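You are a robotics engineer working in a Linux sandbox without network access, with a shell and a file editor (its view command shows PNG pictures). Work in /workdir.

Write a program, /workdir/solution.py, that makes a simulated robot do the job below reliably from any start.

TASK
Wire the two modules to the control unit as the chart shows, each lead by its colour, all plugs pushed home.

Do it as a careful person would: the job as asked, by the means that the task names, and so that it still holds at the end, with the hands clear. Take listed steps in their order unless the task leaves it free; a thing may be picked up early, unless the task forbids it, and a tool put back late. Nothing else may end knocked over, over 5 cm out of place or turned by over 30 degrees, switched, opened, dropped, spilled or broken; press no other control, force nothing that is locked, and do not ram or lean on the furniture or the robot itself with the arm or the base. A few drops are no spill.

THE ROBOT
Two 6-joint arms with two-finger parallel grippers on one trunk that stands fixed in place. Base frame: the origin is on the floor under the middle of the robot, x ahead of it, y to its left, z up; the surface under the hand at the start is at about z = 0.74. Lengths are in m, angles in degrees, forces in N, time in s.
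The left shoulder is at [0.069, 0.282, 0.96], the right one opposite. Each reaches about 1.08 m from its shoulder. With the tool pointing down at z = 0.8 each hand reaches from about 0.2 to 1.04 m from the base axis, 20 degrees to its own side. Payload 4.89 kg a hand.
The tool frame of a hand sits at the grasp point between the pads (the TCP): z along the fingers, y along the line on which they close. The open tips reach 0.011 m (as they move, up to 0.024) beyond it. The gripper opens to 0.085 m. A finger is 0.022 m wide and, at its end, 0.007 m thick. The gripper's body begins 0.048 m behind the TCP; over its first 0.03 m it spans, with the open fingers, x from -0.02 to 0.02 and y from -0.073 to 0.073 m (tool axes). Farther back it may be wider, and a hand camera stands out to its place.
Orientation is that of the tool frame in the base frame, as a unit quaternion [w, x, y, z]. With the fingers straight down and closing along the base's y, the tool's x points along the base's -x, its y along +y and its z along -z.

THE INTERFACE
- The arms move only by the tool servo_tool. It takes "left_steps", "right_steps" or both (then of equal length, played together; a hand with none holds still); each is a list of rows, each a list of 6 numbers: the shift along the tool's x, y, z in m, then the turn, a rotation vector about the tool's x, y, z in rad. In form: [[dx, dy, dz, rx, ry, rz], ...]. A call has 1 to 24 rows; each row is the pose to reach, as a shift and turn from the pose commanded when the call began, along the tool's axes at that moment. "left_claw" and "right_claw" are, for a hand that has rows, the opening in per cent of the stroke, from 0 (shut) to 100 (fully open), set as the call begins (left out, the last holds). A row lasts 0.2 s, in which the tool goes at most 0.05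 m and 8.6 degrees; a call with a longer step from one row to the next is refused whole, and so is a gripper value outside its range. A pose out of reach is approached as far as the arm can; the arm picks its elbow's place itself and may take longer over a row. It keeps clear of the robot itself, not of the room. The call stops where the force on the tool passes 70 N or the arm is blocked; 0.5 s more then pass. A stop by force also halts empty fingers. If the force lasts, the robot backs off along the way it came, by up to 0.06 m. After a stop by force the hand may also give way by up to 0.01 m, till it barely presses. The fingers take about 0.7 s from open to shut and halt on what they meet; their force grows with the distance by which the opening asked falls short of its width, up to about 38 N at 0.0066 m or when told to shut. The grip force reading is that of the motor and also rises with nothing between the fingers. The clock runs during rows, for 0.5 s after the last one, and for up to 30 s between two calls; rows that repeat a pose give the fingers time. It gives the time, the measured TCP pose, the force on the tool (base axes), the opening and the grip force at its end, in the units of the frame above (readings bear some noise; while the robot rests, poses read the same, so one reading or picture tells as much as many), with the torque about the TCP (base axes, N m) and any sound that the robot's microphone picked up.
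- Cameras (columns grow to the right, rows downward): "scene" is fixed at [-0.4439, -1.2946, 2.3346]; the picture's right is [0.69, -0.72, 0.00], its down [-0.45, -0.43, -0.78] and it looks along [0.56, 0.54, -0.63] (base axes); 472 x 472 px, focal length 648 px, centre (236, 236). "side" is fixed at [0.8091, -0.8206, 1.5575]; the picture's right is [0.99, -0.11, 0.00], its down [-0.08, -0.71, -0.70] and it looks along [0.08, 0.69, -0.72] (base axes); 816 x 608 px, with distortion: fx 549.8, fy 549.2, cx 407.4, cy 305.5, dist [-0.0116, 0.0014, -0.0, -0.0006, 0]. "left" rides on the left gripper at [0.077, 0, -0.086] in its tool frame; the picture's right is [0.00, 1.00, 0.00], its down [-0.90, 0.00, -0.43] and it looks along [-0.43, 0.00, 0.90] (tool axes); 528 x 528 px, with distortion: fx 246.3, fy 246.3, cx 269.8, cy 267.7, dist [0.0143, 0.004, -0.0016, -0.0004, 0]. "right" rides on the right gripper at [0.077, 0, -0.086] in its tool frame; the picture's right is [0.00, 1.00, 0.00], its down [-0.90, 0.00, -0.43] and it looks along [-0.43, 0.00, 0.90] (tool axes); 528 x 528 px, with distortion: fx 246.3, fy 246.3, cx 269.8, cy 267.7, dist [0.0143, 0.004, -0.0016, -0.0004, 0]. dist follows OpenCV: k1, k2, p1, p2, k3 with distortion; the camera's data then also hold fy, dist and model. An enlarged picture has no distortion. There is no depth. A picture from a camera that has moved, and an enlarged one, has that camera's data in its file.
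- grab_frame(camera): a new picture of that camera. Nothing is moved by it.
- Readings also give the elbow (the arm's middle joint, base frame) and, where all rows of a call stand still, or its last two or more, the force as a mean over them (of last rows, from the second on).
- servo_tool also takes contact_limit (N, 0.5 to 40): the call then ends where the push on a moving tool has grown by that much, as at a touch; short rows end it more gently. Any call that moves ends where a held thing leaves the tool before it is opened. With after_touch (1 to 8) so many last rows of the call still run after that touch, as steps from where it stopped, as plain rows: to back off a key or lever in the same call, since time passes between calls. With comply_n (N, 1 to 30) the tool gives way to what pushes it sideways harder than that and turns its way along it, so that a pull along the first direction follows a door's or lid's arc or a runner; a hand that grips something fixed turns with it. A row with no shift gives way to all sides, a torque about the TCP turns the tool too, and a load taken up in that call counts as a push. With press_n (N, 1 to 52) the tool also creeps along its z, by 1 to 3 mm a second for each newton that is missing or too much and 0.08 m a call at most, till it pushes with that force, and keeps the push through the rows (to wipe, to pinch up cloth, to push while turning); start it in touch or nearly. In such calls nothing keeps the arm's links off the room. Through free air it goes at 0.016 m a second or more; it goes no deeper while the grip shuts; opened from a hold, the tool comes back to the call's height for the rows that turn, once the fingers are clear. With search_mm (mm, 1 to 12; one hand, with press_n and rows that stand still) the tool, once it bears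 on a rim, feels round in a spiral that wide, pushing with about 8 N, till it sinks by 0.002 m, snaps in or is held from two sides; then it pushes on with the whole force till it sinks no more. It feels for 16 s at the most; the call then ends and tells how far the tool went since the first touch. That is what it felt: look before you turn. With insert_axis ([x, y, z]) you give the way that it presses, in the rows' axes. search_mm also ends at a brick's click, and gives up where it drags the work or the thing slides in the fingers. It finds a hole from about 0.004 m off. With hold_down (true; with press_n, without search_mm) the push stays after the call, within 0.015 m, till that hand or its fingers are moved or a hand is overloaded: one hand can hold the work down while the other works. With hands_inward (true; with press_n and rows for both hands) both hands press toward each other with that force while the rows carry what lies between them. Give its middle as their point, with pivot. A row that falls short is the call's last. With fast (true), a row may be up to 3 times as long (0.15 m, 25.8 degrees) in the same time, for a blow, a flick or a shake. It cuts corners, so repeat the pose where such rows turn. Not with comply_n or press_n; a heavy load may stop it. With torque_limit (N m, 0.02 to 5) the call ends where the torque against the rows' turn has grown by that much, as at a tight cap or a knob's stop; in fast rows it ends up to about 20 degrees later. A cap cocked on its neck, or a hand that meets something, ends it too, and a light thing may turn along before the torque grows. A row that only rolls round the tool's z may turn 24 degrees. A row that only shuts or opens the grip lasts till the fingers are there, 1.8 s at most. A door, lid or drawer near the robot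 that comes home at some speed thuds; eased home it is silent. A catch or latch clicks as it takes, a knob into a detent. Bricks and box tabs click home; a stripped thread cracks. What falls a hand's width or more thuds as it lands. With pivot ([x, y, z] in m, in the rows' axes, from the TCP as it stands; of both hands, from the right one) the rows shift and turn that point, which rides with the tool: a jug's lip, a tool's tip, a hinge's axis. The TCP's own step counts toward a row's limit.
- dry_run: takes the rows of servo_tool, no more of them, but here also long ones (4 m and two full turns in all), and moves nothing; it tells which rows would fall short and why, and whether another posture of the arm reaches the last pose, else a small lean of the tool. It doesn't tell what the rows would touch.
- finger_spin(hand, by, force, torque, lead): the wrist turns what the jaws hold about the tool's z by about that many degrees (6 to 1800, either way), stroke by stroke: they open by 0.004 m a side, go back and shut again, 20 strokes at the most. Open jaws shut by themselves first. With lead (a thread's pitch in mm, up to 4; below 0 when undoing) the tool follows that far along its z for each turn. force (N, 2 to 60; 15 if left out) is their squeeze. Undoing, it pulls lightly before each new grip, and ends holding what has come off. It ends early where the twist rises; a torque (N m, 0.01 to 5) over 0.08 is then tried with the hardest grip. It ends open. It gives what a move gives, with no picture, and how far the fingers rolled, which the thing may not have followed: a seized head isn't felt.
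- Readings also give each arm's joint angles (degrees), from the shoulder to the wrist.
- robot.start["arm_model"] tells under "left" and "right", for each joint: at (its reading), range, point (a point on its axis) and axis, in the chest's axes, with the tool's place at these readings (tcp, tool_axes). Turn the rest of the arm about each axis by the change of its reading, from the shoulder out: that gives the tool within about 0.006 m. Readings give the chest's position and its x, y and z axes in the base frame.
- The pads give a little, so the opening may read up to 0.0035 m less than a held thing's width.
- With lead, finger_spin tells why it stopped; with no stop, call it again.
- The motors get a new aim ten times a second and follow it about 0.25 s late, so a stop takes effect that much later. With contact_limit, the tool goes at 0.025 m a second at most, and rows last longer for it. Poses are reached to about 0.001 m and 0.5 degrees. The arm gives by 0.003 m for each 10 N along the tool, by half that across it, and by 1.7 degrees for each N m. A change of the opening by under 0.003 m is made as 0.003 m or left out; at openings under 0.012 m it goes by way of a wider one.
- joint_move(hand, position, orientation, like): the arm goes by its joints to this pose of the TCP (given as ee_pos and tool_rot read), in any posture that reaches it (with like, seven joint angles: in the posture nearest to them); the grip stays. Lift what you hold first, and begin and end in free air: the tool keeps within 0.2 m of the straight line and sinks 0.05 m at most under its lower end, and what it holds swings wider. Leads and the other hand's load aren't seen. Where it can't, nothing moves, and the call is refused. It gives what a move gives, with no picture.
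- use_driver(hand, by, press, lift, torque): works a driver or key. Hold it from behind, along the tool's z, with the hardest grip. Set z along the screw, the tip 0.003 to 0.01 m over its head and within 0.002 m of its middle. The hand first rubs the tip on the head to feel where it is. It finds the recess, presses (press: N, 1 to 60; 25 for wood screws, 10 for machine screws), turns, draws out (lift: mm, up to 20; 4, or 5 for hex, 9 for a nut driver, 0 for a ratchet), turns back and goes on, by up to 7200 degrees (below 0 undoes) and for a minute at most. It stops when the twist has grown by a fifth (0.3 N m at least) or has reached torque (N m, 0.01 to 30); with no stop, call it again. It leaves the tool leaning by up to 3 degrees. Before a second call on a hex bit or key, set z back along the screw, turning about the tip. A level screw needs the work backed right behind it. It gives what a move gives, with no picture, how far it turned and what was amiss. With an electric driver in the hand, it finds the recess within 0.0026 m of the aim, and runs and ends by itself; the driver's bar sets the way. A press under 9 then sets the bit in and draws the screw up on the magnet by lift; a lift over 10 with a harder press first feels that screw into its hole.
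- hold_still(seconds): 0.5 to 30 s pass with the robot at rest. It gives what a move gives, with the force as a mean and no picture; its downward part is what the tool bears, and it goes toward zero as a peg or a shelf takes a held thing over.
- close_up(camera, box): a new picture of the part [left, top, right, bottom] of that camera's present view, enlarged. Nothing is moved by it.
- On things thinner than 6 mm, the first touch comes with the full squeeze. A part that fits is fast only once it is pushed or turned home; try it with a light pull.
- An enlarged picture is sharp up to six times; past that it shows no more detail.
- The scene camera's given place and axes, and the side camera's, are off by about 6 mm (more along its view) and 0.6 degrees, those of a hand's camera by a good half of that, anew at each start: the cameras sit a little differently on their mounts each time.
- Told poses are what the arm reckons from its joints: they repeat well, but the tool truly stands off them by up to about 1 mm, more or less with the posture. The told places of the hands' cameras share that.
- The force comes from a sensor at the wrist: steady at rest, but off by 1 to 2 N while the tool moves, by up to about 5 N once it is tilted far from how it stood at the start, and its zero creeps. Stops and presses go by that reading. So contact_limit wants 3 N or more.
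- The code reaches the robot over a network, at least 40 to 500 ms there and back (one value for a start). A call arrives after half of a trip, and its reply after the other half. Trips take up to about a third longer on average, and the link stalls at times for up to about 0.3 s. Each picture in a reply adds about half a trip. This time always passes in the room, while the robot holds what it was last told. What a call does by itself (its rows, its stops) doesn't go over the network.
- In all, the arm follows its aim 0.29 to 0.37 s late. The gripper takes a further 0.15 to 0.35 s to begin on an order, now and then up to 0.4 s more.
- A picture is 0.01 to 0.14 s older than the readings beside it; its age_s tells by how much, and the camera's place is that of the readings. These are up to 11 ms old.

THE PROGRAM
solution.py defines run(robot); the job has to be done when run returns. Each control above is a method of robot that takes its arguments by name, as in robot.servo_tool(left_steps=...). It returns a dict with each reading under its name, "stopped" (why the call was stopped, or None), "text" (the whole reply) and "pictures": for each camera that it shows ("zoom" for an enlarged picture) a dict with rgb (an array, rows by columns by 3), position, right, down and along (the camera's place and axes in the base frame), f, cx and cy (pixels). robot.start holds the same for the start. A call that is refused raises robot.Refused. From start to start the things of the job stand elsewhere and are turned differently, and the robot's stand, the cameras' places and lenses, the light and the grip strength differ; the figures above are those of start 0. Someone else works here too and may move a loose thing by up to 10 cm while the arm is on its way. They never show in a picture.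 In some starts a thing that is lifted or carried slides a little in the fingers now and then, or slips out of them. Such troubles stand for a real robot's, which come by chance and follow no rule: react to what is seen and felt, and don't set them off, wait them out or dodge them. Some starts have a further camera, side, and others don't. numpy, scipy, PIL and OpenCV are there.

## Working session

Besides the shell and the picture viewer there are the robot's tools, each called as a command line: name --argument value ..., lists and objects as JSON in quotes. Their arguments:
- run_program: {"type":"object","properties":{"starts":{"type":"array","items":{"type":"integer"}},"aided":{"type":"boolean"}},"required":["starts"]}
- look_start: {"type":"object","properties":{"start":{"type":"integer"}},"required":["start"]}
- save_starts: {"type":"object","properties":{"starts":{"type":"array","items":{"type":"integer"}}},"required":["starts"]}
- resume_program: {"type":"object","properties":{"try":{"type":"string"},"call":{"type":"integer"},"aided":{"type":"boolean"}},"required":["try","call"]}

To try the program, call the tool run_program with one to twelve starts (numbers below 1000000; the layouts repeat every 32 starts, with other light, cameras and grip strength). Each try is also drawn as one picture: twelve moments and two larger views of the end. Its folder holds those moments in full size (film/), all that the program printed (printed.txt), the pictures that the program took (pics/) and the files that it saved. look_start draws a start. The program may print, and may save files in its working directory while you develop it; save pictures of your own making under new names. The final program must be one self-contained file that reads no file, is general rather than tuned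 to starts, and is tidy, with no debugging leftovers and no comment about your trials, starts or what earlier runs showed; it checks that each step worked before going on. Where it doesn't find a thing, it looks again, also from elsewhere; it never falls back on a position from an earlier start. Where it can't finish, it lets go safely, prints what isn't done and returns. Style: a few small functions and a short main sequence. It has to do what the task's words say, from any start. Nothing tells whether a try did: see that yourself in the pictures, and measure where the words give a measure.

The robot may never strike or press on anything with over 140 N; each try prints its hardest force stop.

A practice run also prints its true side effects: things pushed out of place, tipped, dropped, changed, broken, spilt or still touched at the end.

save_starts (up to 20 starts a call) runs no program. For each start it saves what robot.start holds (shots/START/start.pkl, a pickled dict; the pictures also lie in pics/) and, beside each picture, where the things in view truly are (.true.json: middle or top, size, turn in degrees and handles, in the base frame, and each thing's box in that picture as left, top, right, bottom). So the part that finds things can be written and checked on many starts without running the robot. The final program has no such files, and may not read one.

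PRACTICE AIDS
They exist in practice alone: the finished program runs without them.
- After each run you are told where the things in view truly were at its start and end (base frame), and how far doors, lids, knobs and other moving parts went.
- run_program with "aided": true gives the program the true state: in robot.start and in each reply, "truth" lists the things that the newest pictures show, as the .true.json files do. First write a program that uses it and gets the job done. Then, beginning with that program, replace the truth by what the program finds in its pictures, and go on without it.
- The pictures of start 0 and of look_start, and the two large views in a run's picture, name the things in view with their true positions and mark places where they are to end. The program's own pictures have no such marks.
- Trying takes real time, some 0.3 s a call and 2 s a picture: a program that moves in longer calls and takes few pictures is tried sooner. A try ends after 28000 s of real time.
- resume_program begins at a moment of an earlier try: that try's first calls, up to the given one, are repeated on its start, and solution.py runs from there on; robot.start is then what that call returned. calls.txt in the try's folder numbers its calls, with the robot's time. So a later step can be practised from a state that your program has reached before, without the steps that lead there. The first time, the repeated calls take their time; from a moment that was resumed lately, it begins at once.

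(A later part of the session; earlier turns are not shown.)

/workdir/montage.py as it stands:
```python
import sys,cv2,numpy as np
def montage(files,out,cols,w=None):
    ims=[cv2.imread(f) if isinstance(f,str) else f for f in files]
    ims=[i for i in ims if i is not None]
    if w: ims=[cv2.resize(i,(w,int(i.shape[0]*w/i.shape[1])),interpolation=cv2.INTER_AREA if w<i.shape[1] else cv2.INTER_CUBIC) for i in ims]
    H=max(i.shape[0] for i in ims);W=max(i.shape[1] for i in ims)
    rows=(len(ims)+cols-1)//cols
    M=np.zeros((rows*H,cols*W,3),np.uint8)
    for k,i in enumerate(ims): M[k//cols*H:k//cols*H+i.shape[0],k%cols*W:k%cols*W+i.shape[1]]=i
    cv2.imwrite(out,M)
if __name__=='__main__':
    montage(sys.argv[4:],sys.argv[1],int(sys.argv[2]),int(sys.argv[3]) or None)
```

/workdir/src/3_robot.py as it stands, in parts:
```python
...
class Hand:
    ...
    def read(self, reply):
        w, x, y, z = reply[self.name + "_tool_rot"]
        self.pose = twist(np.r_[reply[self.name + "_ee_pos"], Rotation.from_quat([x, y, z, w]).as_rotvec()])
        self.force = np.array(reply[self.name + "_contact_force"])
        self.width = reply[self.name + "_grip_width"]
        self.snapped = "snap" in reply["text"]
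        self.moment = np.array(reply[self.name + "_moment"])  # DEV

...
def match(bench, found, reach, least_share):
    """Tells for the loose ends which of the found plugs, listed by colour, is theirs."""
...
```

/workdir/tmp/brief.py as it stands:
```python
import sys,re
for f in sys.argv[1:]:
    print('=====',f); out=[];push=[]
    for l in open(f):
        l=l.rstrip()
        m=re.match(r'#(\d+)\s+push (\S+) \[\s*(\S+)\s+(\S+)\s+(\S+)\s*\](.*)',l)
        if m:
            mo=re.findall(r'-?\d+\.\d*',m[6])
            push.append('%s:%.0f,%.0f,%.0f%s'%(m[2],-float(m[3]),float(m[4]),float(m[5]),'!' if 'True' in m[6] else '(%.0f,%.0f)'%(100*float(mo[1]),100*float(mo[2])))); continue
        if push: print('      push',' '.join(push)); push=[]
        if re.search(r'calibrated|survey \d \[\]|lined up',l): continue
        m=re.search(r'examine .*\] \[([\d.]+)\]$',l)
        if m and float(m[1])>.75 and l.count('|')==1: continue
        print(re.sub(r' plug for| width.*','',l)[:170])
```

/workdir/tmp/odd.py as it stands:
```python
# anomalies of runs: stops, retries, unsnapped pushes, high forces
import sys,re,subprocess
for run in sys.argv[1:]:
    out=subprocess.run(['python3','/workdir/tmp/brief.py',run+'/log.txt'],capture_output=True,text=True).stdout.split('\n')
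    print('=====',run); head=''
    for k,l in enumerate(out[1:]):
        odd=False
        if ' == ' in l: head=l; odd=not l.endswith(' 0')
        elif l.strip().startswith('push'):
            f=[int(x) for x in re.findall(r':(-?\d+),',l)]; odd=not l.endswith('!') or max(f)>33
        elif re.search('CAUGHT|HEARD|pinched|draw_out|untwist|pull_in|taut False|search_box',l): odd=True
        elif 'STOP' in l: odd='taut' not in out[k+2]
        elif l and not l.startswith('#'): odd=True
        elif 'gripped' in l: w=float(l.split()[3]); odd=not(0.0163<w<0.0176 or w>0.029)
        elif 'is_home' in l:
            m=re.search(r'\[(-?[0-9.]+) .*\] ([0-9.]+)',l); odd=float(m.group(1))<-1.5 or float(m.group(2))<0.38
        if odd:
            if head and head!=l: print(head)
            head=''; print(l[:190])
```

run_program --starts '[34,39,52,61,62,63,95,127,44,60,51,32]' --aided true

```text
start 34: the program ran to its end; ended at 824 s after 422 calls; force stops 0; side effects: none; picture: runs/027_start34/film.png
truly, at the start (base frame, m): red lead middle [0.989, 0.462, 0.744]; red plug middle [0.919, 0.535, 0.748], turned 63.0 degrees; red plug middle [0.888, 0.472, 0.748], turned 63.0 degrees; blue lead middle [0.764, 0.189, 0.744]; blue plug middle [0.76, 0.475, 0.748], turned 2.0 degrees; blue plug middle [0.779, -0.097, 0.748], turned -171.0 degrees; black lead middle [1.034, -0.4, 0.744]; black plug middle [0.97, -0.32, 0.748], turned 59.0 degrees; black plug middle [0.934, -0.38, 0.748], turned 59.0 degrees; blue lead middle [0.664, 0.102, 0.743]; blue plug middle [0.68, 0.388, 0.748], turned -3.0 degrees; blue plug middle [0.649, -0.184, 0.748], turned 177.0 degrees; orange lead middle [0.772, 0.012, 0.743]; orange plug middle [0.816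, 0.294, 0.748], turned -8.0 degrees; orange plug middle [0.729, -0.27, 0.748], turned 171.0 degrees
truly, at the end (base frame, m): red lead middle [0.763, 0.228, 0.762]; red plug middle [0.856, 0.15, 0.783], turned -91.0 degrees; red plug middle [0.844, 0.29, 0.782], turned -86.0 degrees; blue lead middle [0.716, 0.134, 0.759]; blue plug middle [0.842, 0.336, 0.783], turned -87.0 degrees; blue plug middle [0.806, -0.052, 0.783], turned -85.0 degrees; black lead middle [0.766, -0.065, 0.773]; black plug middle [0.817, -0.186, 0.783], turned -87.0 degrees; black plug middle [0.855, 0.049, 0.783], turned -88.0 degrees; blue lead middle [0.712, 0.233, 0.759]; blue plug middle [0.839, 0.38, 0.783], turned -86.0 degrees; blue plug middle [0.857, 0.1, 0.783], turned -90.0 degrees; orange lead middle [0.723, 0.049, 0.757]; orange plug middle [0.847, 0.245, 0.783], turned -85.0 degrees; orange plug middle [0.813, -0.142, 0.783], turned -85.0 degrees
 #422 real time 04:37:56 1267 {servo_tool: 1119, grab_frame: 21, close_up: 54}

start 39: the program ran to its end; ended at 1000 s after 443 calls; force stops 0; side effects: none; picture: runs/027_start39/film.png
truly, at the start (base frame, m): red lead middle [0.887, 0.408, 0.744]; red plug middle [0.801, 0.462, 0.748], turned 77.0 degrees; red plug middle [0.786, 0.394, 0.748], turned 77.0 degrees; blue lead middle [0.747, -0.074, 0.743]; blue plug middle [0.795, 0.208, 0.748], turned -10.0 degrees; blue plug middle [0.696, -0.357, 0.748], turned 170.0 degrees; black lead middle [0.963, -0.355, 0.744]; black plug middle [0.861, -0.36, 0.748], turned 113.0 degrees; black plug middle [0.888, -0.424, 0.748], turned 113.0 degrees; blue lead middle [0.679, 0.123, 0.744]; blue plug middle [0.656, 0.409, 0.748], turned 4.0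 degrees; blue plug middle [0.72, -0.16, 0.748], turned -166.0 degrees; orange lead middle [0.699, 0.039, 0.743]; orange plug middle [0.733, 0.321, 0.748], turned -7.0 degrees; orange plug middle [0.665, -0.242, 0.748], turned 177.0 degrees
truly, at the end (base frame, m): red lead middle [0.766, 0.122, 0.763]; red plug middle [0.854, 0.046, 0.783], turned -94.0 degrees; red plug middle [0.854, 0.194, 0.782], turned -88.0 degrees; blue lead middle [0.748, 0.039, 0.76]; blue plug middle [0.857, 0.24, 0.783], turned -90.0 degrees; blue plug middle [0.857, -0.149, 0.783], turned -90.0 degrees; black lead middle [0.779, -0.173, 0.769]; black plug middle [0.855, -0.284, 0.783], turned -92.0 degrees; black plug middle [0.847, -0.055, 0.783], turned -91.0 degrees; blue lead middle [0.72, 0.144, 0.759]; blue plug middle [0.856, 0.285, 0.783], turned -90.0 degrees; blue plug middle [0.852, -0.004, 0.783], turned -94.0 degrees; orange lead middle [0.746, -0.036, 0.758]; orange plug middle [0.855, 0.15, 0.783], turned -90.0 degrees; orange plug middle [0.855, -0.239, 0.783], turned -90.0 degrees
 #443 real time 04:38:30 1395 {servo_tool: 1224, grab_frame: 29, close_up: 72}

start 52: the program ran to its end; ended at 842 s after 425 calls; force stops 0; side effects: none; picture: runs/027_start52/film.png
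truly, at the start (base frame, m): red lead middle [0.944, 0.48, 0.744]; red plug middle [0.847, 0.451, 0.748], turned 127.0 degrees; red plug middle [0.888, 0.395, 0.748], turned 127.0 degrees; blue lead middle [0.759, 0.095, 0.743]; blue plug middle [0.739, 0.381, 0.748], turned 4.0 degrees; blue plug middle [0.778, -0.191, 0.748], turned -176.0 degrees; black lead middle [0.963, -0.368, 0.744]; black plug middle [0.861, -0.374, 0.748], turned 114.0 degrees; black plug middle [0.889, -0.438, 0.748], turned 114.0 degrees; blue lead middle [0.817, 0.007, 0.743]; blue plug middle [0.817, 0.293, 0.748], turned 0.0 degrees; blue plug middle [0.818, -0.28, 0.748], turned -180.0 degrees; orange lead middle [0.704, 0.051, 0.743]; orange plug middle [0.689, 0.335, 0.748], turned 3.0 degrees; orange plug middle [0.721, -0.234, 0.748], turned -177.0 degrees; first string module middle [0.954, 0.222, 0.786], turned -89.0 degrees
truly, at the end (base frame, m): red lead middle [0.75, 0.122, 0.767]; red plug middle [0.842, 0.053, 0.783], turned -89.0 degrees; red plug middle [0.838, 0.197, 0.783], turned -86.0 degrees; blue lead middle [0.707, 0.138, 0.757]; blue plug middle [0.839, 0.288, 0.783], turned -89.0 degrees; black lead middle [0.769, -0.164, 0.769]; black plug middle [0.84, -0.279, 0.783], turned -97.0 degrees; black plug middle [0.846, -0.048, 0.783], turned -86.0 degrees; blue lead middle [0.735, 0.046, 0.758]; blue plug middle [0.84, 0.242, 0.783], turned -88.0 degrees; blue plug middle [0.855, -0.145, 0.783], turned -96.0 degrees; orange lead middle [0.73, -0.037, 0.761]; orange plug middle [0.839, 0.153, 0.783], turned -89.0 degrees; orange plug middle [0.845, -0.234, 0.783], turned -96.0 degrees
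 #425 real time 04:38:13 1265 {servo_tool: 1099, grab_frame: 27, close_up: 62}

start 61: the program ran to its end; ended at 813 s after 413 calls; force stops 0; side effects: none; picture: runs/027_start61/film.png
truly, at the start (base frame, m): red lead middle [0.968, 0.462, 0.744]; red plug middle [0.87, 0.489, 0.748], turned 95.0 degrees; red plug middle [0.875, 0.419, 0.748], turned 95.0 degrees; blue lead middle [0.765, 0.083, 0.744]; blue plug middle [0.745, 0.365, 0.748], turned -1.0 degrees; blue plug middle [0.786, -0.197, 0.748], turned 173.0 degrees; black lead middle [0.896, -0.362, 0.744]; black plug middle [0.798, -0.39, 0.748], turned 126.0 degrees; black plug middle [0.839, -0.447, 0.748], turned 126.0 degrees; blue lead middle [0.691, 0.122, 0.743]; blue plug middle [0.675, 0.408, 0.748], turned 3.0 degrees; blue plug middle [0.708, -0.164, 0.748], turned -177.0 degrees; orange lead middle [0.747, -0.04, 0.743]; orange plug middle [0.729, 0.243, 0.748], turned 12.0 degrees; orange plug middle [0.785, -0.319, 0.748], turned -164.0 degrees
truly, at the end (base frame, m): red lead middle [0.75, 0.104, 0.766]; red plug middle [0.849, 0.042, 0.783], turned -88.0 degrees; red plug middle [0.828, 0.181, 0.783], turned -86.0 degrees; blue lead middle [0.704, 0.118, 0.758]; blue plug middle [0.825, 0.271, 0.783], turned -86.0 degrees; blue plug middle [0.853, -0.008, 0.783], turned -87.0 degrees; black lead middle [0.769, -0.176, 0.772]; black plug middle [0.828, -0.291, 0.783], turned -87.0 degrees; black plug middle [0.854, -0.059, 0.783], turned -85.0 degrees; blue lead middle [0.71, 0.03, 0.762]; blue plug middle [0.827, 0.226, 0.783], turned -87.0 degrees; blue plug middle [0.821, -0.156, 0.783], turned -87.0 degrees; orange lead middle [0.719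, -0.058, 0.758]; orange plug middle [0.831, 0.137, 0.783], turned -86.0 degrees; orange plug middle [0.825, -0.246, 0.783], turned -87.0 degrees
 #413 real time 04:38:13 1179 {servo_tool: 1023, grab_frame: 25, close_up: 55}

start 62: the program ran to its end; ended at 745 s after 406 calls; force stops 0; side effects: none; picture: runs/027_start62/film.png
truly, at the start (base frame, m): red lead middle [0.983, 0.462, 0.744]; red plug middle [0.883, 0.445, 0.748], turned 119.0 degrees; red plug middle [0.918, 0.384, 0.748], turned 119.0 degrees; blue lead middle [0.799, 0.116, 0.743]; blue plug middle [0.777, 0.402, 0.748], turned 4.0 degrees; blue plug middle [0.82, -0.17, 0.748], turned -176.0 degrees; black lead middle [0.901, -0.352, 0.744]; black plug middle [0.799, -0.357, 0.748], turned 113.0 degrees; black plug middle [0.826, -0.421, 0.748], turned 113.0 degrees; blue lead middle [0.661, -0.018, 0.743]; blue plug middle [0.678, 0.268, 0.748], turned -3.0 degrees; blue plug middle [0.644, -0.304, 0.748], turned 177.0 degrees; orange lead middle [0.733, -0.121, 0.743]; orange plug middle [0.73, 0.164, 0.748], turned 1.0 degrees; orange plug middle [0.737, -0.406, 0.748], turned -179.0 degrees; first string module middle [0.914, 0.208, 0.786], turned -92.0 degrees
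truly, at the end (base frame, m): red lead middle [0.74, 0.107, 0.767]; red plug middle [0.856, 0.05, 0.783], turned -90.0 degrees; red plug middle [0.798, 0.189, 0.783], turned -90.0 degrees; blue lead middle [0.707, 0.04, 0.758]; blue plug middle [0.802, 0.234, 0.783], turned -92.0 degrees; blue plug middle [0.836, -0.143, 0.783], turned -89.0 degrees; black lead middle [0.773, -0.165, 0.772]; black plug middle [0.838, -0.278, 0.783], turned -89.0 degrees; black plug middle [0.855, -0.051, 0.783], turned -89.0 degrees; blue lead middle [0.696, 0.133, 0.76]; blue plug middle [0.803, 0.279, 0.783], turned -92.0 degrees; blue plug middle [0.857, 0.0, 0.783], turned -90.0 degrees; orange lead middle [0.707, -0.052, 0.758]; orange plug middle [0.796, 0.143, 0.783], turned -90.0 degrees; orange plug middle [0.837, -0.234, 0.783], turned -88.0 degrees
 #406 real time 04:38:30 1135 {servo_tool: 972, grab_frame: 27, close_up: 61}

start 63: the program ran to its end; ended at 1044 s after 485 calls; force stops 0; side effects: none; picture: runs/027_start63/film.png
truly, at the start (base frame, m): red lead middle [1.004, 0.441, 0.744]; red plug middle [0.903, 0.441, 0.748], turned 110.0 degrees; red plug middle [0.926, 0.375, 0.748], turned 110.0 degrees; blue lead middle [0.82, 0.124, 0.743]; blue plug middle [0.824, 0.41, 0.748], turned -1.0 degrees; blue plug middle [0.814, -0.163, 0.748], turned 179.0 degrees; black lead middle [0.907, -0.361, 0.744]; black plug middle [0.806, -0.374, 0.748], turned 117.0 degrees; black plug middle [0.838, -0.436, 0.748], turned 118.0 degrees; blue lead middle [0.706, 0.065, 0.743]; blue plug middle [0.744, 0.349, 0.748], turned -7.0 degrees; blue plug middle [0.65, -0.216, 0.748], turned 165.0 degrees; orange lead middle [0.706, -0.059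, 0.743]; orange plug middle [0.756, 0.222, 0.748], turned -10.0 degrees; orange plug middle [0.659, -0.339, 0.748], turned 170.0 degrees; first string module middle [0.949, 0.221, 0.786], turned -88.0 degrees
truly, at the end (base frame, m): red lead middle [0.742, 0.125, 0.765]; red plug middle [0.827, 0.05, 0.783], turned -93.0 degrees; red plug middle [0.835, 0.195, 0.783], turned -87.0 degrees; blue lead middle [0.732, 0.036, 0.757]; blue plug middle [0.835, 0.24, 0.783], turned -88.0 degrees; blue plug middle [0.845, -0.156, 0.783], turned -93.0 degrees; black lead middle [0.76, -0.174, 0.77]; black plug middle [0.837, -0.29, 0.783], turned -95.0 degrees; black plug middle [0.823, -0.051, 0.783], turned -89.0 degrees; blue lead middle [0.695, 0.144, 0.758]; blue plug middle [0.834, 0.285, 0.783], turned -88.0 degrees; blue plug middle [0.827, 0.0, 0.783], turned -93.0 degrees; orange lead middle [0.729, -0.047, 0.761]; orange plug middle [0.836, 0.15, 0.783], turned -88.0 degrees; orange plug middle [0.839, -0.245, 0.783], turned -93.0 degrees
the fingers didn't close squarely on the red plug for A + #485 real time 04:38:13 1474 {servo_tool: 1298, grab_frame: 31, close_up: 69}

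start 95: the program ran to its end; ended at 1002 s after 456 calls; force stops 0; side effects: none; picture: runs/027_start95/film.png
truly, at the start (base frame, m): red lead middle [1.004, 0.441, 0.744]; red plug middle [0.903, 0.441, 0.748], turned 110.0 degrees; red plug middle [0.926, 0.375, 0.748], turned 110.0 degrees; blue lead middle [0.82, 0.124, 0.743]; blue plug middle [0.824, 0.41, 0.748], turned -1.0 degrees; blue plug middle [0.814, -0.163, 0.748], turned 179.0 degrees; black lead middle [0.907, -0.361, 0.744]; black plug middle [0.806, -0.374, 0.748], turned 117.0 degrees; black plug middle [0.838, -0.436, 0.748], turned 118.0 degrees; blue lead middle [0.706, 0.065, 0.743]; blue plug middle [0.744, 0.349, 0.748], turned -7.0 degrees; blue plug middle [0.65, -0.216, 0.748], turned 165.0 degrees; orange lead middle [0.706, -0.059, 0.743]; orange plug middle [0.756, 0.222, 0.748], turned -10.0 degrees; orange plug middle [0.659, -0.339, 0.748], turned 170.0 degrees; first string module middle [0.949, 0.221, 0.786], turned -88.0 degrees
truly, at the end (base frame, m): red lead middle [0.762, 0.125, 0.764]; red plug middle [0.853, 0.054, 0.782], turned -98.0 degrees; red plug middle [0.851, 0.192, 0.782], turned -85.0 degrees; blue lead middle [0.739, 0.038, 0.756]; blue plug middle [0.851, 0.238, 0.783], turned -87.0 degrees; blue plug middle [0.846, -0.155, 0.783], turned -94.0 degrees; black lead middle [0.77, -0.165, 0.771]; black plug middle [0.837, -0.289, 0.783], turned -96.0 degrees; black plug middle [0.84, -0.046, 0.783], turned -95.0 degrees; blue lead middle [0.712, 0.145, 0.759]; blue plug middle [0.848, 0.283, 0.783], turned -87.0 degrees; blue plug middle [0.849, 0.004, 0.783], turned -97.0 degrees; orange lead middle [0.737, -0.046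, 0.761]; orange plug middle [0.854, 0.148, 0.783], turned -86.0 degrees; orange plug middle [0.84, -0.245, 0.783], turned -93.0 degrees
 #456 real time 04:37:57 1402 {servo_tool: 1222, grab_frame: 30, close_up: 71}

start 127: the program ran to its end; ended at 1098 s after 518 calls; force stops 0; side effects: none; picture: runs/027_start127/film.png
truly, at the start (base frame, m): red lead middle [1.004, 0.441, 0.744]; red plug middle [0.903, 0.441, 0.748], turned 110.0 degrees; red plug middle [0.926, 0.375, 0.748], turned 110.0 degrees; blue lead middle [0.82, 0.124, 0.743]; blue plug middle [0.824, 0.41, 0.748], turned -1.0 degrees; blue plug middle [0.814, -0.163, 0.748], turned 179.0 degrees; black lead middle [0.907, -0.361, 0.744]; black plug middle [0.806, -0.374, 0.748], turned 117.0 degrees; black plug middle [0.838, -0.436, 0.748], turned 118.0 degrees; blue lead middle [0.706, 0.065, 0.743]; blue plug middle [0.744, 0.349, 0.748], turned -7.0 degrees; blue plug middle [0.65, -0.216, 0.748], turned 165.0 degrees; orange lead middle [0.706, -0.059, 0.743]; orange plug middle [0.756, 0.222, 0.748], turned -10.0 degrees; orange plug middle [0.659, -0.339, 0.748], turned 170.0 degrees; second string module middle [0.955, -0.228, 0.787], turned -93.0 degrees
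truly, at the end (base frame, m): red lead middle [0.743, 0.123, 0.766]; red plug middle [0.83, 0.049, 0.783], turned -92.0 degrees; red plug middle [0.835, 0.195, 0.783], turned -87.0 degrees; blue lead middle [0.74, 0.04, 0.759]; blue plug middle [0.835, 0.24, 0.783], turned -88.0 degrees; blue plug middle [0.845, -0.156, 0.783], turned -93.0 degrees; black lead middle [0.762, -0.174, 0.769]; black plug middle [0.837, -0.29, 0.783], turned -95.0 degrees; black plug middle [0.827, -0.052, 0.783], turned -89.0 degrees; blue lead middle [0.697, 0.142, 0.758]; blue plug middle [0.834, 0.285, 0.783], turned -88.0 degrees; blue plug middle [0.831, -0.001, 0.783], turned -92.0 degrees; orange lead middle [0.729, -0.047, 0.76]; orange plug middle [0.836, 0.15, 0.783], turned -87.0 degrees; orange plug middle [0.839, -0.245, 0.783], turned -93.0 degrees
the fingers didn't close squarely on the red plug for A + #518 real time 04:37:56 1629 {servo_tool: 1447, grab_frame: 29, close_up: 66}

start 44: the program ran to its end; ended at 849 s after 440 calls; force stops 0; side effects: none; picture: runs/027_start44/film.png
truly, at the start (base frame, m): red lead middle [1.007, 0.431, 0.744]; red plug middle [0.934, 0.502, 0.748], turned 66.0 degrees; red plug middle [0.906, 0.438, 0.748], turned 66.0 degrees; blue lead middle [0.723, -0.043, 0.744]; blue plug middle [0.814, 0.225, 0.748], turned -27.0 degrees; blue plug middle [0.675, -0.323, 0.748], turned 171.0 degrees; black lead middle [0.865, -0.329, 0.744]; black plug middle [0.765, -0.347, 0.748], turned 121.0 degrees; black plug middle [0.801, -0.408, 0.748], turned 121.0 degrees; blue lead middle [0.681, 0.068, 0.743]; blue plug middle [0.676, 0.355, 0.748], turned 3.0 degrees; blue plug middle [0.669, -0.218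, 0.748], turned 175.0 degrees; orange lead middle [0.771, 0.06, 0.743]; orange plug middle [0.753, 0.34, 0.748], turned -6.0 degrees; orange plug middle [0.801, -0.221, 0.748], turned -178.0 degrees; first string module middle [0.965, 0.26, 0.786], turned -86.0 degrees
truly, at the end (base frame, m): red lead middle [0.762, 0.162, 0.765]; red plug middle [0.855, 0.1, 0.783], turned -90.0 degrees; red plug middle [0.851, 0.23, 0.783], turned -85.0 degrees; blue lead middle [0.723, 0.083, 0.758]; blue plug middle [0.85, 0.275, 0.783], turned -86.0 degrees; blue plug middle [0.824, -0.105, 0.783], turned -88.0 degrees; black lead middle [0.77, -0.118, 0.772]; black plug middle [0.827, -0.239, 0.783], turned -90.0 degrees; black plug middle [0.854, -0.002, 0.783], turned -87.0 degrees; blue lead middle [0.716, 0.175, 0.759]; blue plug middle [0.847, 0.32, 0.783], turned -86.0 degrees; blue plug middle [0.857, 0.05, 0.783], turned -90.0 degrees; orange lead middle [0.729, -0.006, 0.758]; orange plug middle [0.854, 0.185, 0.783], turned -86.0 degrees; orange plug middle [0.826, -0.195, 0.783], turned -88.0 degrees
no hand could get at the black plug for B - #440 real time 04:38:11 1246 {servo_tool: 1069, grab_frame: 32, close_up: 61}

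start 60: the program ran to its end; ended at 717 s after 378 calls; force stops 0; side effects: none; picture: runs/027_start60/film.png
truly, at the start (base frame, m): red lead middle [0.948, 0.469, 0.744]; red plug middle [0.85, 0.441, 0.748], turned 126.0 degrees; red plug middle [0.891, 0.385, 0.748], turned 126.0 degrees; blue lead middle [0.81, 0.155, 0.743]; blue plug middle [0.796, 0.441, 0.748], turned 3.0 degrees; blue plug middle [0.822, -0.131, 0.748], turned -177.0 degrees; black lead middle [1.038, -0.412, 0.744]; black plug middle [0.943, -0.374, 0.748], turned 88.0 degrees; black plug middle [0.941, -0.444, 0.748], turned 88.0 degrees; blue lead middle [0.688, 0.091, 0.743]; blue plug middle [0.696, 0.378, 0.748], turned -1.0 degrees; blue plug middle [0.681, -0.195, 0.748], turned 179.0 degrees; orange lead middle [0.766, 0.077, 0.743]; orange plug middle [0.732, 0.36, 0.748], turned 7.0 degrees; orange plug middle [0.801, -0.205, 0.748], turned -173.0 degrees
truly, at the end (base frame, m): red lead middle [0.756, 0.122, 0.767]; red plug middle [0.856, 0.05, 0.783], turned -91.0 degrees; red plug middle [0.833, 0.2, 0.783], turned -91.0 degrees; blue lead middle [0.739, 0.041, 0.757]; blue plug middle [0.837, 0.245, 0.783], turned -92.0 degrees; blue plug middle [0.856, -0.15, 0.783], turned -91.0 degrees; black lead middle [0.783, -0.168, 0.77]; black plug middle [0.855, -0.285, 0.783], turned -91.0 degrees; black plug middle [0.855, -0.051, 0.783], turned -89.0 degrees; blue lead middle [0.714, 0.142, 0.759]; blue plug middle [0.838, 0.29, 0.783], turned -92.0 degrees; blue plug middle [0.857, 0.0, 0.783], turned -90.0 degrees; orange lead middle [0.737, -0.043, 0.76]; orange plug middle [0.832, 0.155, 0.783], turned -92.0 degrees; orange plug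 middle [0.855, -0.24, 0.783], turned -90.0 degrees
 #378 real time 04:38:28 1125 {servo_tool: 984, grab_frame: 23, close_up: 51}

start 51: the program ran to its end; ended at 812 s after 401 calls; force stops 0; side effects: none; picture: runs/027_start51/film.png
truly, at the start (base frame, m): red lead middle [0.912, 0.456, 0.744]; red plug middle [0.813, 0.476, 0.748], turned 98.0 degrees; red plug middle [0.823, 0.407, 0.748], turned 98.0 degrees; blue lead middle [0.77, 0.119, 0.743]; blue plug middle [0.719, 0.4, 0.748], turned 15.0 degrees; blue plug middle [0.815, -0.164, 0.748], turned -170.0 degrees; black lead middle [0.858, -0.383, 0.744]; black plug middle [0.756, -0.391, 0.748], turned 115.0 degrees; black plug middle [0.785, -0.455, 0.748], turned 115.0 degrees; blue lead middle [0.656, 0.046, 0.743]; blue plug middle [0.646, 0.333, 0.748], turned 2.0 degrees; blue plug middle [0.666, -0.24, 0.748], turned -178.0 degrees; orange lead middle [0.756, 0.023, 0.743]; orange plug middle [0.727, 0.306, 0.748], turned 5.0 degrees; orange plug middle [0.785, -0.26, 0.748], turned -174.0 degrees; second string module middle [0.959, -0.225, 0.786], turned -93.0 degrees
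truly, at the end (base frame, m): red lead middle [0.752, 0.117, 0.766]; red plug middle [0.845, 0.046, 0.783], turned -90.0 degrees; red plug middle [0.838, 0.191, 0.783], turned -89.0 degrees; blue lead middle [0.733, 0.037, 0.757]; blue plug middle [0.84, 0.236, 0.783], turned -90.0 degrees; blue plug middle [0.849, -0.151, 0.783], turned -93.0 degrees; black lead middle [0.77, -0.169, 0.769]; black plug middle [0.841, -0.286, 0.783], turned -94.0 degrees; black plug middle [0.847, -0.055, 0.783], turned -87.0 degrees; blue lead middle [0.71, 0.136, 0.758]; blue plug middle [0.84, 0.281, 0.783], turned -90.0 degrees; blue plug middle [0.848, -0.004, 0.783], turned -89.0 degrees; orange lead middle [0.729, -0.043, 0.76]; orange plug middle [0.838, 0.147, 0.783], turned -90.0 degrees; orange plug middle [0.843, -0.241, 0.783], turned -93.0 degrees
the fingers didn't close squarely on the red plug for A + #401 real time 04:37:55 1186 {servo_tool: 1036, grab_frame: 24, close_up: 60}

start 32: the program ran to its end; ended at 838 s after 443 calls; force stops 0; side effects: none; picture: runs/027_start32/film.png
truly, at the start (base frame, m): red lead middle [0.912, 0.479, 0.744]; red plug middle [0.811, 0.463, 0.748], turned 119.0 degrees; red plug middle [0.846, 0.402, 0.748], turned 119.0 degrees; blue lead middle [0.81, 0.064, 0.743]; blue plug middle [0.79, 0.349, 0.748], turned 2.0 degrees; blue plug middle [0.847, -0.22, 0.748], turned -170.0 degrees; black lead middle [0.97, -0.521, 0.744]; black plug middle [0.917, -0.434, 0.748], turned 52.0 degrees; black plug middle [0.873, -0.489, 0.748], turned 52.0 degrees; blue lead middle [0.71, 0.032, 0.743]; blue plug middle [0.751, 0.316, 0.748], turned -10.0 degrees; blue plug middle [0.671, -0.252, 0.748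], turned 172.0 degrees; orange lead middle [0.794, -0.091, 0.743]; orange plug middle [0.761, 0.191, 0.748], turned 3.0 degrees; orange plug middle [0.84, -0.372, 0.748], turned -170.0 degrees
truly, at the end (base frame, m): red lead middle [0.745, 0.113, 0.768]; red plug middle [0.855, 0.05, 0.783], turned -92.0 degrees; red plug middle [0.811, 0.195, 0.783], turned -88.0 degrees; blue lead middle [0.723, 0.038, 0.758]; blue plug middle [0.81, 0.24, 0.783], turned -87.0 degrees; blue plug middle [0.856, -0.15, 0.783], turned -91.0 degrees; black lead middle [0.782, -0.167, 0.769]; black plug middle [0.854, -0.284, 0.783], turned -93.0 degrees; black plug middle [0.855, -0.051, 0.783], turned -88.0 degrees; blue lead middle [0.704, 0.118, 0.758]; blue plug middle [0.809, 0.285, 0.783], turned -87.0 degrees; blue plug middle [0.857, -0.001, 0.783], turned -90.0 degrees; orange lead middle [0.725, -0.05, 0.758]; orange plug middle [0.812, 0.15, 0.783], turned -88.0 degrees; orange plug middle [0.855, -0.24, 0.783], turned -90.0 degrees
the fingers didn't close squarely on the black plug for B - #443 real time 04:38:30 1304 {servo_tool: 1143, grab_frame: 28, close_up: 60}
```

```bash
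cd /workdir; python3 tmp/odd.py runs/027_start* | cut -c1-150; python3 tmp/slide.py 'runs/027_*' | tail -14 | cut -c1-200
```

```text
===== runs/027_start127
#102 == connect red A + 0
#112   gripped left 0.0231 off [-0.2 -0.4 -0.2|-0 0 -0] [-1.1 -0.7  0. ] yaw 180 tilt 15 tips 11.5
the fingers didn't close squarely on the red A +
#115    STOP left stopped in row 2 (left hand): the force on the tool changed  [-1.2 -1.5  0.1]
#118 == connect red A + 1
#217 == connect black B - 0
#228   pinched 0.0088 [-0.2 0.4 0.3|-0 -0 -0]
#231   draw_out black B - [732.6 -84.0 740.0|20 0 0] [-0.015 -0.026] [ 0.744 -0.097]
#255 == connect orange A - 0
#265    STOP left stopped in row 5 (left hand): the force on the tool changed  [-1.   0.1  2.1]
#267   pinched 0.0041 [-0.2 -0.6 -3.0|-0 -0 0]
#270   draw_out orange A - [692.3 63.7 740.0|93 0 0] [-0.05  -0.033] [0.687 0.177]
#293 == take_first_blue_lead blue A OUT 0
#351   pinched 0.0041 [-0.1 0.7 -0.7|-0 -0 -0]
#354   draw_out blue B IN [719.0 -146.5 740.0|-126 0 0] [0.034 0.115] [ 0.727 -0.074]
#373    HEARD heard: thud
===== runs/027_start32
#45 == move_out orange A - 0
#56    STOP left stopped in row 2 (left hand): the force on the tool changed  [ 0.2 -1.3  0.7]
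#211 == connect black B - 0
#220   gripped right 0.0 off [-0.7 0.7 -2.1|-0 -0 0] [ 0.2 -0.3  2.9] yaw 90 tilt 15 tips 13.2
#227    STOP right stopped in row 5 (right hand): the force on the tool changed [-0.1  0.3  2. ]
#229   pinched 0.0041 [0.4 -0.4 -10.1|0 0 -0]
#232   draw_out black B - [718.9 -218.8 740.0|-84 0 0] [0.058 0.087] [ 0.77  -0.189]
the fingers didn't close squarely on the black B -
#235 == connect black B - 1
===== runs/027_start34
#124 == connect red A + 0
#132    STOP left stopped in row 4 (left hand): the force on the tool changed  [-0.4  0.9  0.9]
===== runs/027_start39
#68 == connect red unit + 0
#79    STOP left stopped in row 2 (left hand): the force on the tool changed  [ 0.1 -1.1  0.8]
#192 == connect black B - 0
#203   pinched 0.0086 [0.2 -0.1 0.3|0 0 -0]
#206   draw_out black B - [758.0 -79.7 740.0|29 0 0] [-0.011 -0.028] [ 0.771 -0.091]
#288 == connect blue B IN 0
      push 8.9:13,-2,-0(-4,-1) 7.9:20,-2,1(2,2) 7.0:26,-2,2(2,0) 6.1:32,-1,2(2,-8) 5.7:39,-2,4(5,-8) -3.4:27,-2,3(-42,-7) -4.0:38,-1,7(-127,-36) -4.5:
#310   is_home blue B IN [-2.4 0.2 0.3|-0 -0 -0] 0.95 true <-1.4 0.2 0.6 tilt 91>
#356 == connect blue unit LINK 0
      push 5.7:6,1,2(-12,0) 5.0:12,-0,2(-6,-3) 4.0:18,0,3(-4,-3) 1.8:22,0,3(-8,-1) -0.7:21,1,2(-15,-2) -2.6:25,0,1(-13,-0) -3.0:34,-2,4(-25,7) -4.6:36
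===== runs/027_start44
#144 == connect black unit - 0
#157    STOP right stopped in row 1 (right hand): the force on the tool changed [-0.7  0.4  1.2]
#157    CAUGHT right [-0.7  0.4  1.2] 1 2
#186 == connect black B - 0
#201    STOP right stopped in row 6 (right hand): the force on the tool changed [-0.1  0.  -0.1]
#203   pinched 0.0 [-0.0 -0.3 -18.6|-0 -0 0]
#206   draw_out black B - [700.5 -233.3 740.0|115 0 0] [ 0.068 -0.031] [ 0.753 -0.217]
no hand could get at the black B -
#213 == connect black B - 1
===== runs/027_start51
#44 == move_out blue unit LINK 0
#56    STOP right stopped in row 2 (right hand): the force on the tool changed [-0.5  0.   1. ]
#104 == connect red A + 0
#113   gripped left 0.0224 off [0.7 0.3 -0.3|-0 0 -0] [-1.   0.4  0.4] yaw 0 tilt 15 tips 7.1
the fingers didn't close squarely on the red A +
#116    STOP left stopped in row 2 (left hand): the force on the tool changed  [-0.1 -0.8  0.8]
#119 == connect red A + 1
#147 == connect black unit - 0
#157    STOP right stopped in row 2 (right hand): the force on the tool changed [0.1 0.6 1.4]
#157    CAUGHT right [0.1 0.6 1.4] 2 3
===== runs/027_start52
#123 == connect red A + 0
#132   gripped left 0.0179 off [-0.3 -0.1 -2.1|-0 -0 -0] [0.4 0.7 4.4] yaw 0 tilt 15 tips 9.0
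===== runs/027_start60
===== runs/027_start61
===== runs/027_start62
===== runs/027_start63
#103 == connect red A + 0
#112   gripped left 0.0233 off [0.2 0.2 -0.6|0 0 0] [0.1 0.7 0.9] yaw 180 tilt 15 tips 9.8
the fingers didn't close squarely on the red A +
#115    STOP left stopped in row 1 (left hand): the force on the tool changed  [-0.4 -0.2  1.2]
#118 == connect red A + 1
#214 == connect black B - 0
#224    STOP right stopped in row 5 (right hand): the force on the tool changed [ 0.6  0.8 -0.7]
#226   pinched 0.0 [0.4 -0.0 -15.4|-0 0 0]
#229   draw_out black B - [727.8 -57.1 740.0|39 0 0] [ 0.007 -0.044] [ 0.754 -0.081]
#240   pinched 0.0037 [-0.6 0.3 0.1|-0 0 -0]
#243   draw_out black B - [735.2 -78.6 740.0|61 0 0] [-0.007 -0.044] [ 0.747 -0.087]
#290 == take_first_blue_lead blue A OUT 0
#310   gripped left 0.0178 off [-0.4 -0.3 -0.2|-0 -0 0] [ 0.2 -0.2 -0.2] yaw 180 tilt 15 tips 7.2
#313    STOP left stopped in row 2 (left hand): the force on the tool changed  [-0.4  0.2  0.7]
===== runs/027_start95
#65 == connect red unit + 0
      push 6.7:9,1,2(-2,-1) 5.6:14,2,2(1,3) 3.7:18,2,2(-3,0) 1.2:19,3,2(4,4) -1.5:21,4,4(-5,4) -7.6:13,3,-0(-11,2)
#105   is_home red unit + [-3.1 -1.0 -0.0|2 -1 -0] 0.9 true <-2.9 -0.2 -0.1 tilt 89>
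#123 == connect red A + 0
#133    STOP left stopped in row 4 (left hand): the force on the tool changed  [-0.6 -0.5  0.3]
#135   gripped left 0.0179 off [-0.3 0.5 -5.6|0 -0 -0] [-0.4  0.   0. ] yaw 0 tilt 15 tips 17.1
      push 4.7:3,0,1(-1,0) 3.4:8,0,2(-8,-4) 2.4:14,0,3(-5,-0) 1.5:20,0,4(-8,-0) -0.2:23,-1,6(-9,-1) -3.2:24,-0,4(-11,-4) -6.0:24,-2,3(-15,0)
#154   is_home red A + [-7.3 -2.4 0.4|1 0 -0] 0.45 true <-6.0 -1.5 -1.3 tilt 92>
      push 6.8:10,-1,1(-3,1) 6.1:17,1,4(-5,2) 5.2:22,0,3(-6,2) 3.0:26,1,3(-2,-1) -0.1:23,-2,2(-2,-1) -2.6:25,-2,1(4,0) -5.5:26,-2,0(-2,2) -9.0:22,-2,-
#176   search_box A [865.7 215.4 741.0|3 0 0] 0.77
36
[(22, -5, '027_start95', 'unit', 840), (16, 1, '027_start95', 'A', 849), (4, 1, '027_start127', 'unit', 840), (3, 0, '027_start61', 'unit', 864), (3, -1, '027_start52', 'unit', 858), (2, 1, '027_start
[(22, -5, '027_start95', 'unit', 840), (4, 1, '027_start127', 'unit', 840), (1, -1, '027_start127', 'B', 856), (2, 1, '027_start39', 'unit', 862), (1, -1, '027_start39', 'B', 870), (1, -1, '027_start4
[ 1.    1.25  3.   15.4 ]
```

```bash
cd /workdir && python3 tmp/brief.py runs/027_start127/log.txt | awk '/^#354 /,/^#40[0-9] /' | cut -c1-200 | head -24; grep -E "^ *37[0-5]" runs/027_start127/calls.txt | cut -c1-200; echo; python3 tmp/brief.py runs/027_start95/log.txt | awk '/^#65 ==/,/^#17[0-9] /' | cut -c1-330 | head -40; python3 - <<'E'
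import sys;sys.path.insert(0,'/workdir')
from montage import montage
import cv2,glob
ims=[]
for f in sorted(glob.glob('/workdir/runs/027_start127/calls/*.jpg')):
    k=int(f[-7:-4])
    if 345<=k<=395:
        im=cv2.resize(cv2.imread(f),(300,300)); cv2.putText(im,str(k),(5,16),0,0.6,(0,255,255),2); ims.append(im)
montage(ims,'/workdir/tmp/m.png',5,300)
E
```

```text
#354   draw_out blue B IN [719.0 -146.5 740.0|-126 0 0] [0.034 0.115] [ 0.727 -0.074]
#359   cables {blue: 0, red: 0, orange: 0, black: 24}
#359 make_ready blue B IN [688.0 -89.0 748.0|-142 0 0] turn 142
#367   gripped right 0.0167 off [-0.7 0.1 -0.6|0 0 -0] [-0.3  0.   2. ] yaw 0 tilt 7 tips 2.1
#367   lay blue B IN [701.7 -39.0 748.0|-80 0 0] cost 0.051
#373    HEARD heard: thud
#381   gripped right 0.0167 off [-0.2 0.2 0.9|-0 -0 0] [0.4 0.7 2.4] yaw 0 tilt 15 tips 6.1
#385    STOP left stopped in row 9 (left hand): the force on the tool changed  [-0.1 -2.5 -0.3]
#385   taut True slack 0.1499 went 0.0149 [-0.1 -2.5 -0.3] [1.  4.  1.2]
#386 == give_slack blue A OUT 0
#387 == connect blue B IN 0
#389   box B [0.0 -1.6 0.0|0 0 0] 0.46
#392   hold [0.6 -0.5 0.4|-0 0 0] 0.83 true <1.1 -0.5 0.2 tilt 90>
      push 6.5:9,-0,3(-4,4) 5.5:14,-1,4(-0,3) 1.6:13,0,3!
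#401   box B [-0.1 0.3 -0.2|-0 0 0] 0.53
370 807.3 s servo_tool
371 808.9 s servo_tool
372 810.4 s servo_tool
373 811.6 s servo_tool
374 815.2 s servo_tool
375 815.4 s grab_frame

#65 == free_lead red unit + 0
#65 free_lead 0.089
#65 == connect red unit + 0
#66 make_ready red unit + [902.6 438.9 748.0|-161 0 0] turn 161
#72   gripped left 0.0167 off [0.4 0.1 -0.1|0 0 0] [ 0.8 -0.1 -0.1] yaw 180 tilt 15 tips 1.5
#72   lay red unit + [766.2 416.6 748.0|-80 0 0] cost 0.0
#86   gripped left 0.0167 off [0.2 -0.5 -0.5|-0 -0 0] [-0.2  1.5  1.2] yaw 0 tilt 15 tips 1.9
#89   box unit [-0.2 -0.8 1.2|0 0 0] 0.55
#92   hold [0.5 -1.1 1.3|-0 -0 0] 0.72 true <1.1 -0.0 0.1 tilt 90>
      push 6.7:9,1,2(-2,-1) 5.6:14,2,2(1,3) 3.7:18,2,2(-3,0) 1.2:19,3,2(4,4) -1.5:21,4,4(-5,4) -7.6:13,3,-0(-11,2)
#104   box unit [-1.7 0.4 -1.1|0 0 0] 0.08
#105   is_home red unit + [-3.1 -1.0 -0.0|2 -1 -0] 0.9 true <-2.9 -0.2 -0.1 tilt 89>
#108   gripped left 0.0171 off [-0.1 0.3 0.3|-0 0 -0] [ 0.6  1.4 -0.6] yaw 0 tilt 15 tips 36.3
      push 3.1:3,1,0(2,0) 3.2:13,3,2(3,-0) 0.5:14,3,2(-5,1) -3.2:14,3,2(-6,-0) -6.1:14,3,3(1,0) -8.3:14,3,2(-7,2) -12.1:12,4,0(-5,1) -13.1:19,5,1(-3,-3) -14.4:24,4,1!
#122   box unit [-5.2 3.4 1.2|-5 0 0] 0.14
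#123   is_home red unit + [-0.1 -0.9 -0.1|2 0 -1] 0.89 true <-0.9 -0.1 0.8 tilt 88>
#123 == connect red A + 0
#130   examine red A + [701.2 291.5 748.3|88 -1 0] [0.32] [698.9 286.4 754.3|87 3 38] 0.7 <-1.5 1.5 2.2 tilt 85>
#132   examine red A + [696.4 293.0 748.6|87 -0 3] [0.27] [699.0 285.0 757.1|88 5 127] 0.91 <0.0 -0.1 0.0 tilt 85>
#133    STOP left stopped in row 4 (left hand): the force on the tool changed  [-0.6 -0.5  0.3]
#135   gripped left 0.0179 off [-0.3 0.5 -5.6|0 -0 -0] [-0.4  0.   0. ] yaw 0 tilt 15 tips 17.1
#137   box A [-0.4 0.4 1.1|0 0 0] 0.65
#140   hold [-1.3 -0.4 -3.3|-0 0 -0] 0.28 [2.8 -0.9 -7.0|-1 1 -11] 0.44 true <-0.4 -0.0 -4.6 tilt 84>
#142   hold [-0.4 0.2 -0.4|-0 0 -0] 0.55 true <-3.9 0.5 2.1 tilt 85>
      push 4.7:3,0,1(-1,0) 3.4:8,0,2(-8,-4) 2.4:14,0,3(-5,-0) 1.5:20,0,4(-8,-0) -0.2:23,-1,6(-9,-1) -3.2:24,-0,4(-11,-4) -6.0:24,-2,3(-15,0)
#154   box A [0.3 -0.3 1.1|-0 0 0] 0.71
#154   is_home red A + [-7.3 -2.4 0.4|1 0 -0] 0.45 true <-6.0 -1.5 -1.3 tilt 92>
#157   gripped left 0.0175 off [0.4 0.0 -0.3|-0 -0 -0] [ 0.   0.6 -0.6] yaw 0 tilt 15 tips 36.9
      push 6.8:10,-1,1(-3,1) 6.1:17,1,4(-5,2) 5.2:22,0,3(-6,2) 3.0:26,1,3(-2,-1) -0.1:23,-2,2(-2,-1) -2.6:25,-2,1(4,0) -5.5:26,-2,0(-2,2) -9.0:22,-2,-2(-1,1) -12.5:21,-3,-2(-4,1) -15.4:23,-3,-1(-4,5) -15.4:31,-2,0(-9,2) -18.7:32,-0,0(-7,0) -19.2:37,-1,1!
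#175   box A [1.6 -0.1 -1.9|0 0 0] 0.08
```

View /workdir/tmp/m.png

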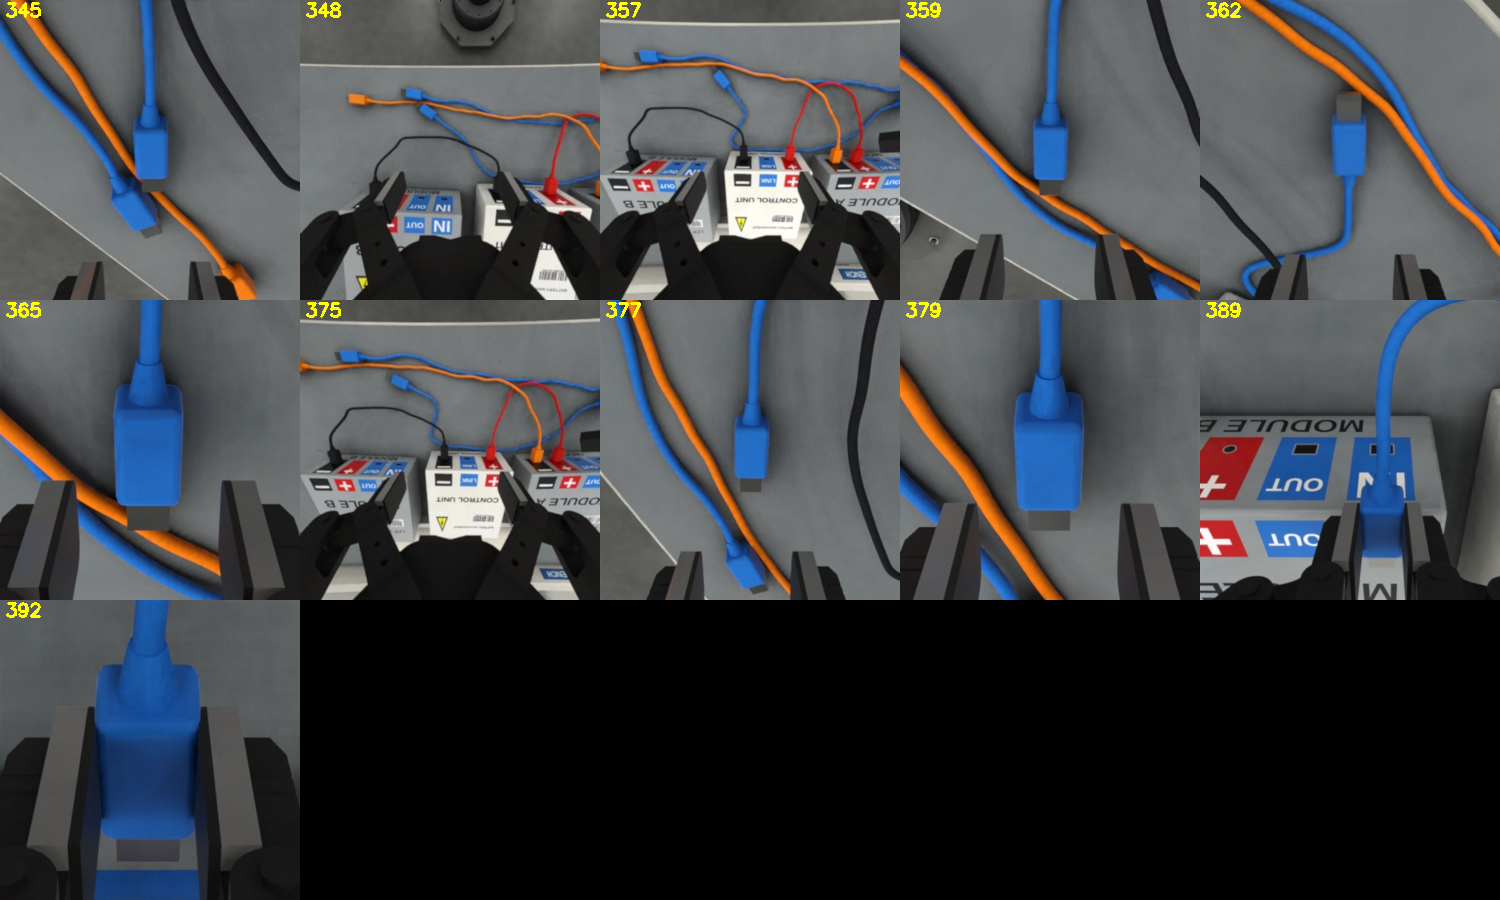

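```bash
cd /workdir && cat tmp/slide.py; python3 tmp/slide.py 'runs/0[12]*' | cut -c1-900; python3 - <<'E'
import re,glob,numpy as np
faces=[];snap=[];slides=[]
for f in sorted(glob.glob('/workdir/runs/0[12]*/log.txt')):
    L=open(f).read().split('\n'); cur=[]
    for l in L:
        m=re.match(r'#(\d+)\s+push (\S+) \[\s*(\S+)\s+(\S+)\s+(\S+)\s*\](.*)',l)
        if m: cur.append((float(m[2]),-float(m[3]),'True' in m[6]))
        elif cur:
            if cur[-1][0]<-6.5: slides.append((f[14:-8],[(c[0],round(c[1])) for c in cur if c[0]<0],cur[-1][2]))
            elif cur[-1][2]: snap.append(max(c[1] for c in cur))
            cur=[]
print(len(snap),np.percentile(snap,[5,50,90,99,100]))
for s in slides: print(s[0],s[1][-1][0],[x[1] for x in s[1]],s[2])
E
```

```text
import sys;sys.path.insert(0,'/workdir/tmp')
from off import *
import re,warnings,io,contextlib; warnings.simplefilter('ignore')
from multiprocessing import Pool
def one(run):
  with contextlib.redirect_stdout(io.StringIO()):
    b,view=setup(run); log=open(run+'/log.txt').read(); rows=[]
    order=dict(zip(sorted(int(f[-7:-4]) for f in glob.glob(run+'/calls/*.jpg')),[int(p.split('/')[-1].split('_')[0]) for p in pics(run)]))
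    for name in b.boxes:
        for n in re.findall(r'#(\d+)   box %s '%name,log)[::-1][:3]:
            if int(n) not in order: continue
            v=view(order[int(n)]); f=best_of(fit_box(v,name,g) for g in box_guesses(v,name)[:3])
            if f[1]>0.35:
                T=inverse(b.boxes[name])@f[0]; d=apply(T,[0.1,0,0])-[0.1,0,0]
                rows.append((round(1000*np.linalg.norm(d[:2])),round(heading(T)),run[5:],name,round(1000*b.boxes[name][0,3]))); break
    return rows
if __name__=='__main__':
    rows=sum(Pool(2).map(one,sorted(sum([glob.glob(a) for a in sys.argv[1:]],[]))),[])
    print(len(rows)); print(sorted(rows)[::-1][:10]); print([r for r in sorted(rows,key=lambda r:-abs(r[1]))[:6]])
    print(np.percentile([r[0] for r in rows],[50,75,90,97]))
1084 [10.8   16.55  22.4   31.291 49.2  ]
010_start1 -9.7 [4, 9, 15, 25, 30, 32, 38, 38] True
010_start1 -9.9 [32, 21, 31, 32] True
010_start1 -8.0 [34, 39, 40, 50, 56] False
010_start2 -45.0 [39, 35, 17, 28, 21, 24, 23, 22, 22, 22, 29, 38, 44, 50, 43, 42] True
010_start3 -11.1 [21, 14, 20, 22, 32, 35] True
010_start4 -13.2 [28, 36, 35, 19] True
010_start4 -13.4 [20, 14, 21, 31, 40, 44, 50, 53] True
010_start4 -8.9 [51, 49, 50, 52, 61] False
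010_start4 -9.2 [51, 40, 47, 57] False
010_start5 -6.8 [30, 32, 31] True
011_start10 -6.7 [30, 23] True
011_start10 -6.9 [13, 15, 13] False
011_start15 -13.7 [14, 12, 12, 13, 20, 28] True
012_start38 -11.0 [29, 20] False
012_start39 -7.0 [30, 26] True
012_start46 -7.6 [39, 38, 35] False
014_start74 -8.4 [38, 39, 37, 50] False
014_start75 -7.3 [30, 36, 36, 34] False
017_start52 -7.1 [15, 12] False
018_start104 -7.1 [14, 21, 17] True
019_start106 -7.4 [19, 12] False
019_start106 -22.4 [14, 14, 13, 13, 14, 14, 13, 14, 21, 29] True
026_start34 -7.1 [27, 19] False
026_start52 -9.0 [25, 34, 41, 38, 41, 52] False
027_start95 -7.6 [21, 13] False
027_start95 -14.4 [14, 14, 14, 12, 19, 24] True
027_start95 -19.2 [23, 25, 26, 22, 21, 23, 31, 32, 37] Truemultiprocessing.pool.RemoteTraceback: 
"""
Traceback (most recent call last):
  File "/workdir/tmp/slide.py", line 7, in one
    b,view=setup(run); log=open(run+'/log.txt').read(); rows=[]
                           ~~~~^^^^^^^^^^^^^^^^
FileNotFoundError: [Errno 2] No such file or directory: 'runs/016_start19/log.txt'
"""

The above exception was the direct cause of the following exception:

Traceback (most recent call last):
  File "/workdir/tmp/slide.py", line 18, in <module>
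    rows=sum(Pool(2).map(one,sorted(sum([glob.glob(a) for a in sys.argv[1:]],[]))),[])
             ~~~~~~~~~~~^^^^^^^^^^^^^^^^^^^^^^^^^^^^^^^^^^^^^^^^^^^^^^^^^^^^^^^^^^
FileNotFoundError: [Errno 2] No such file or directory: 'runs/016_start19/log.txt'
```

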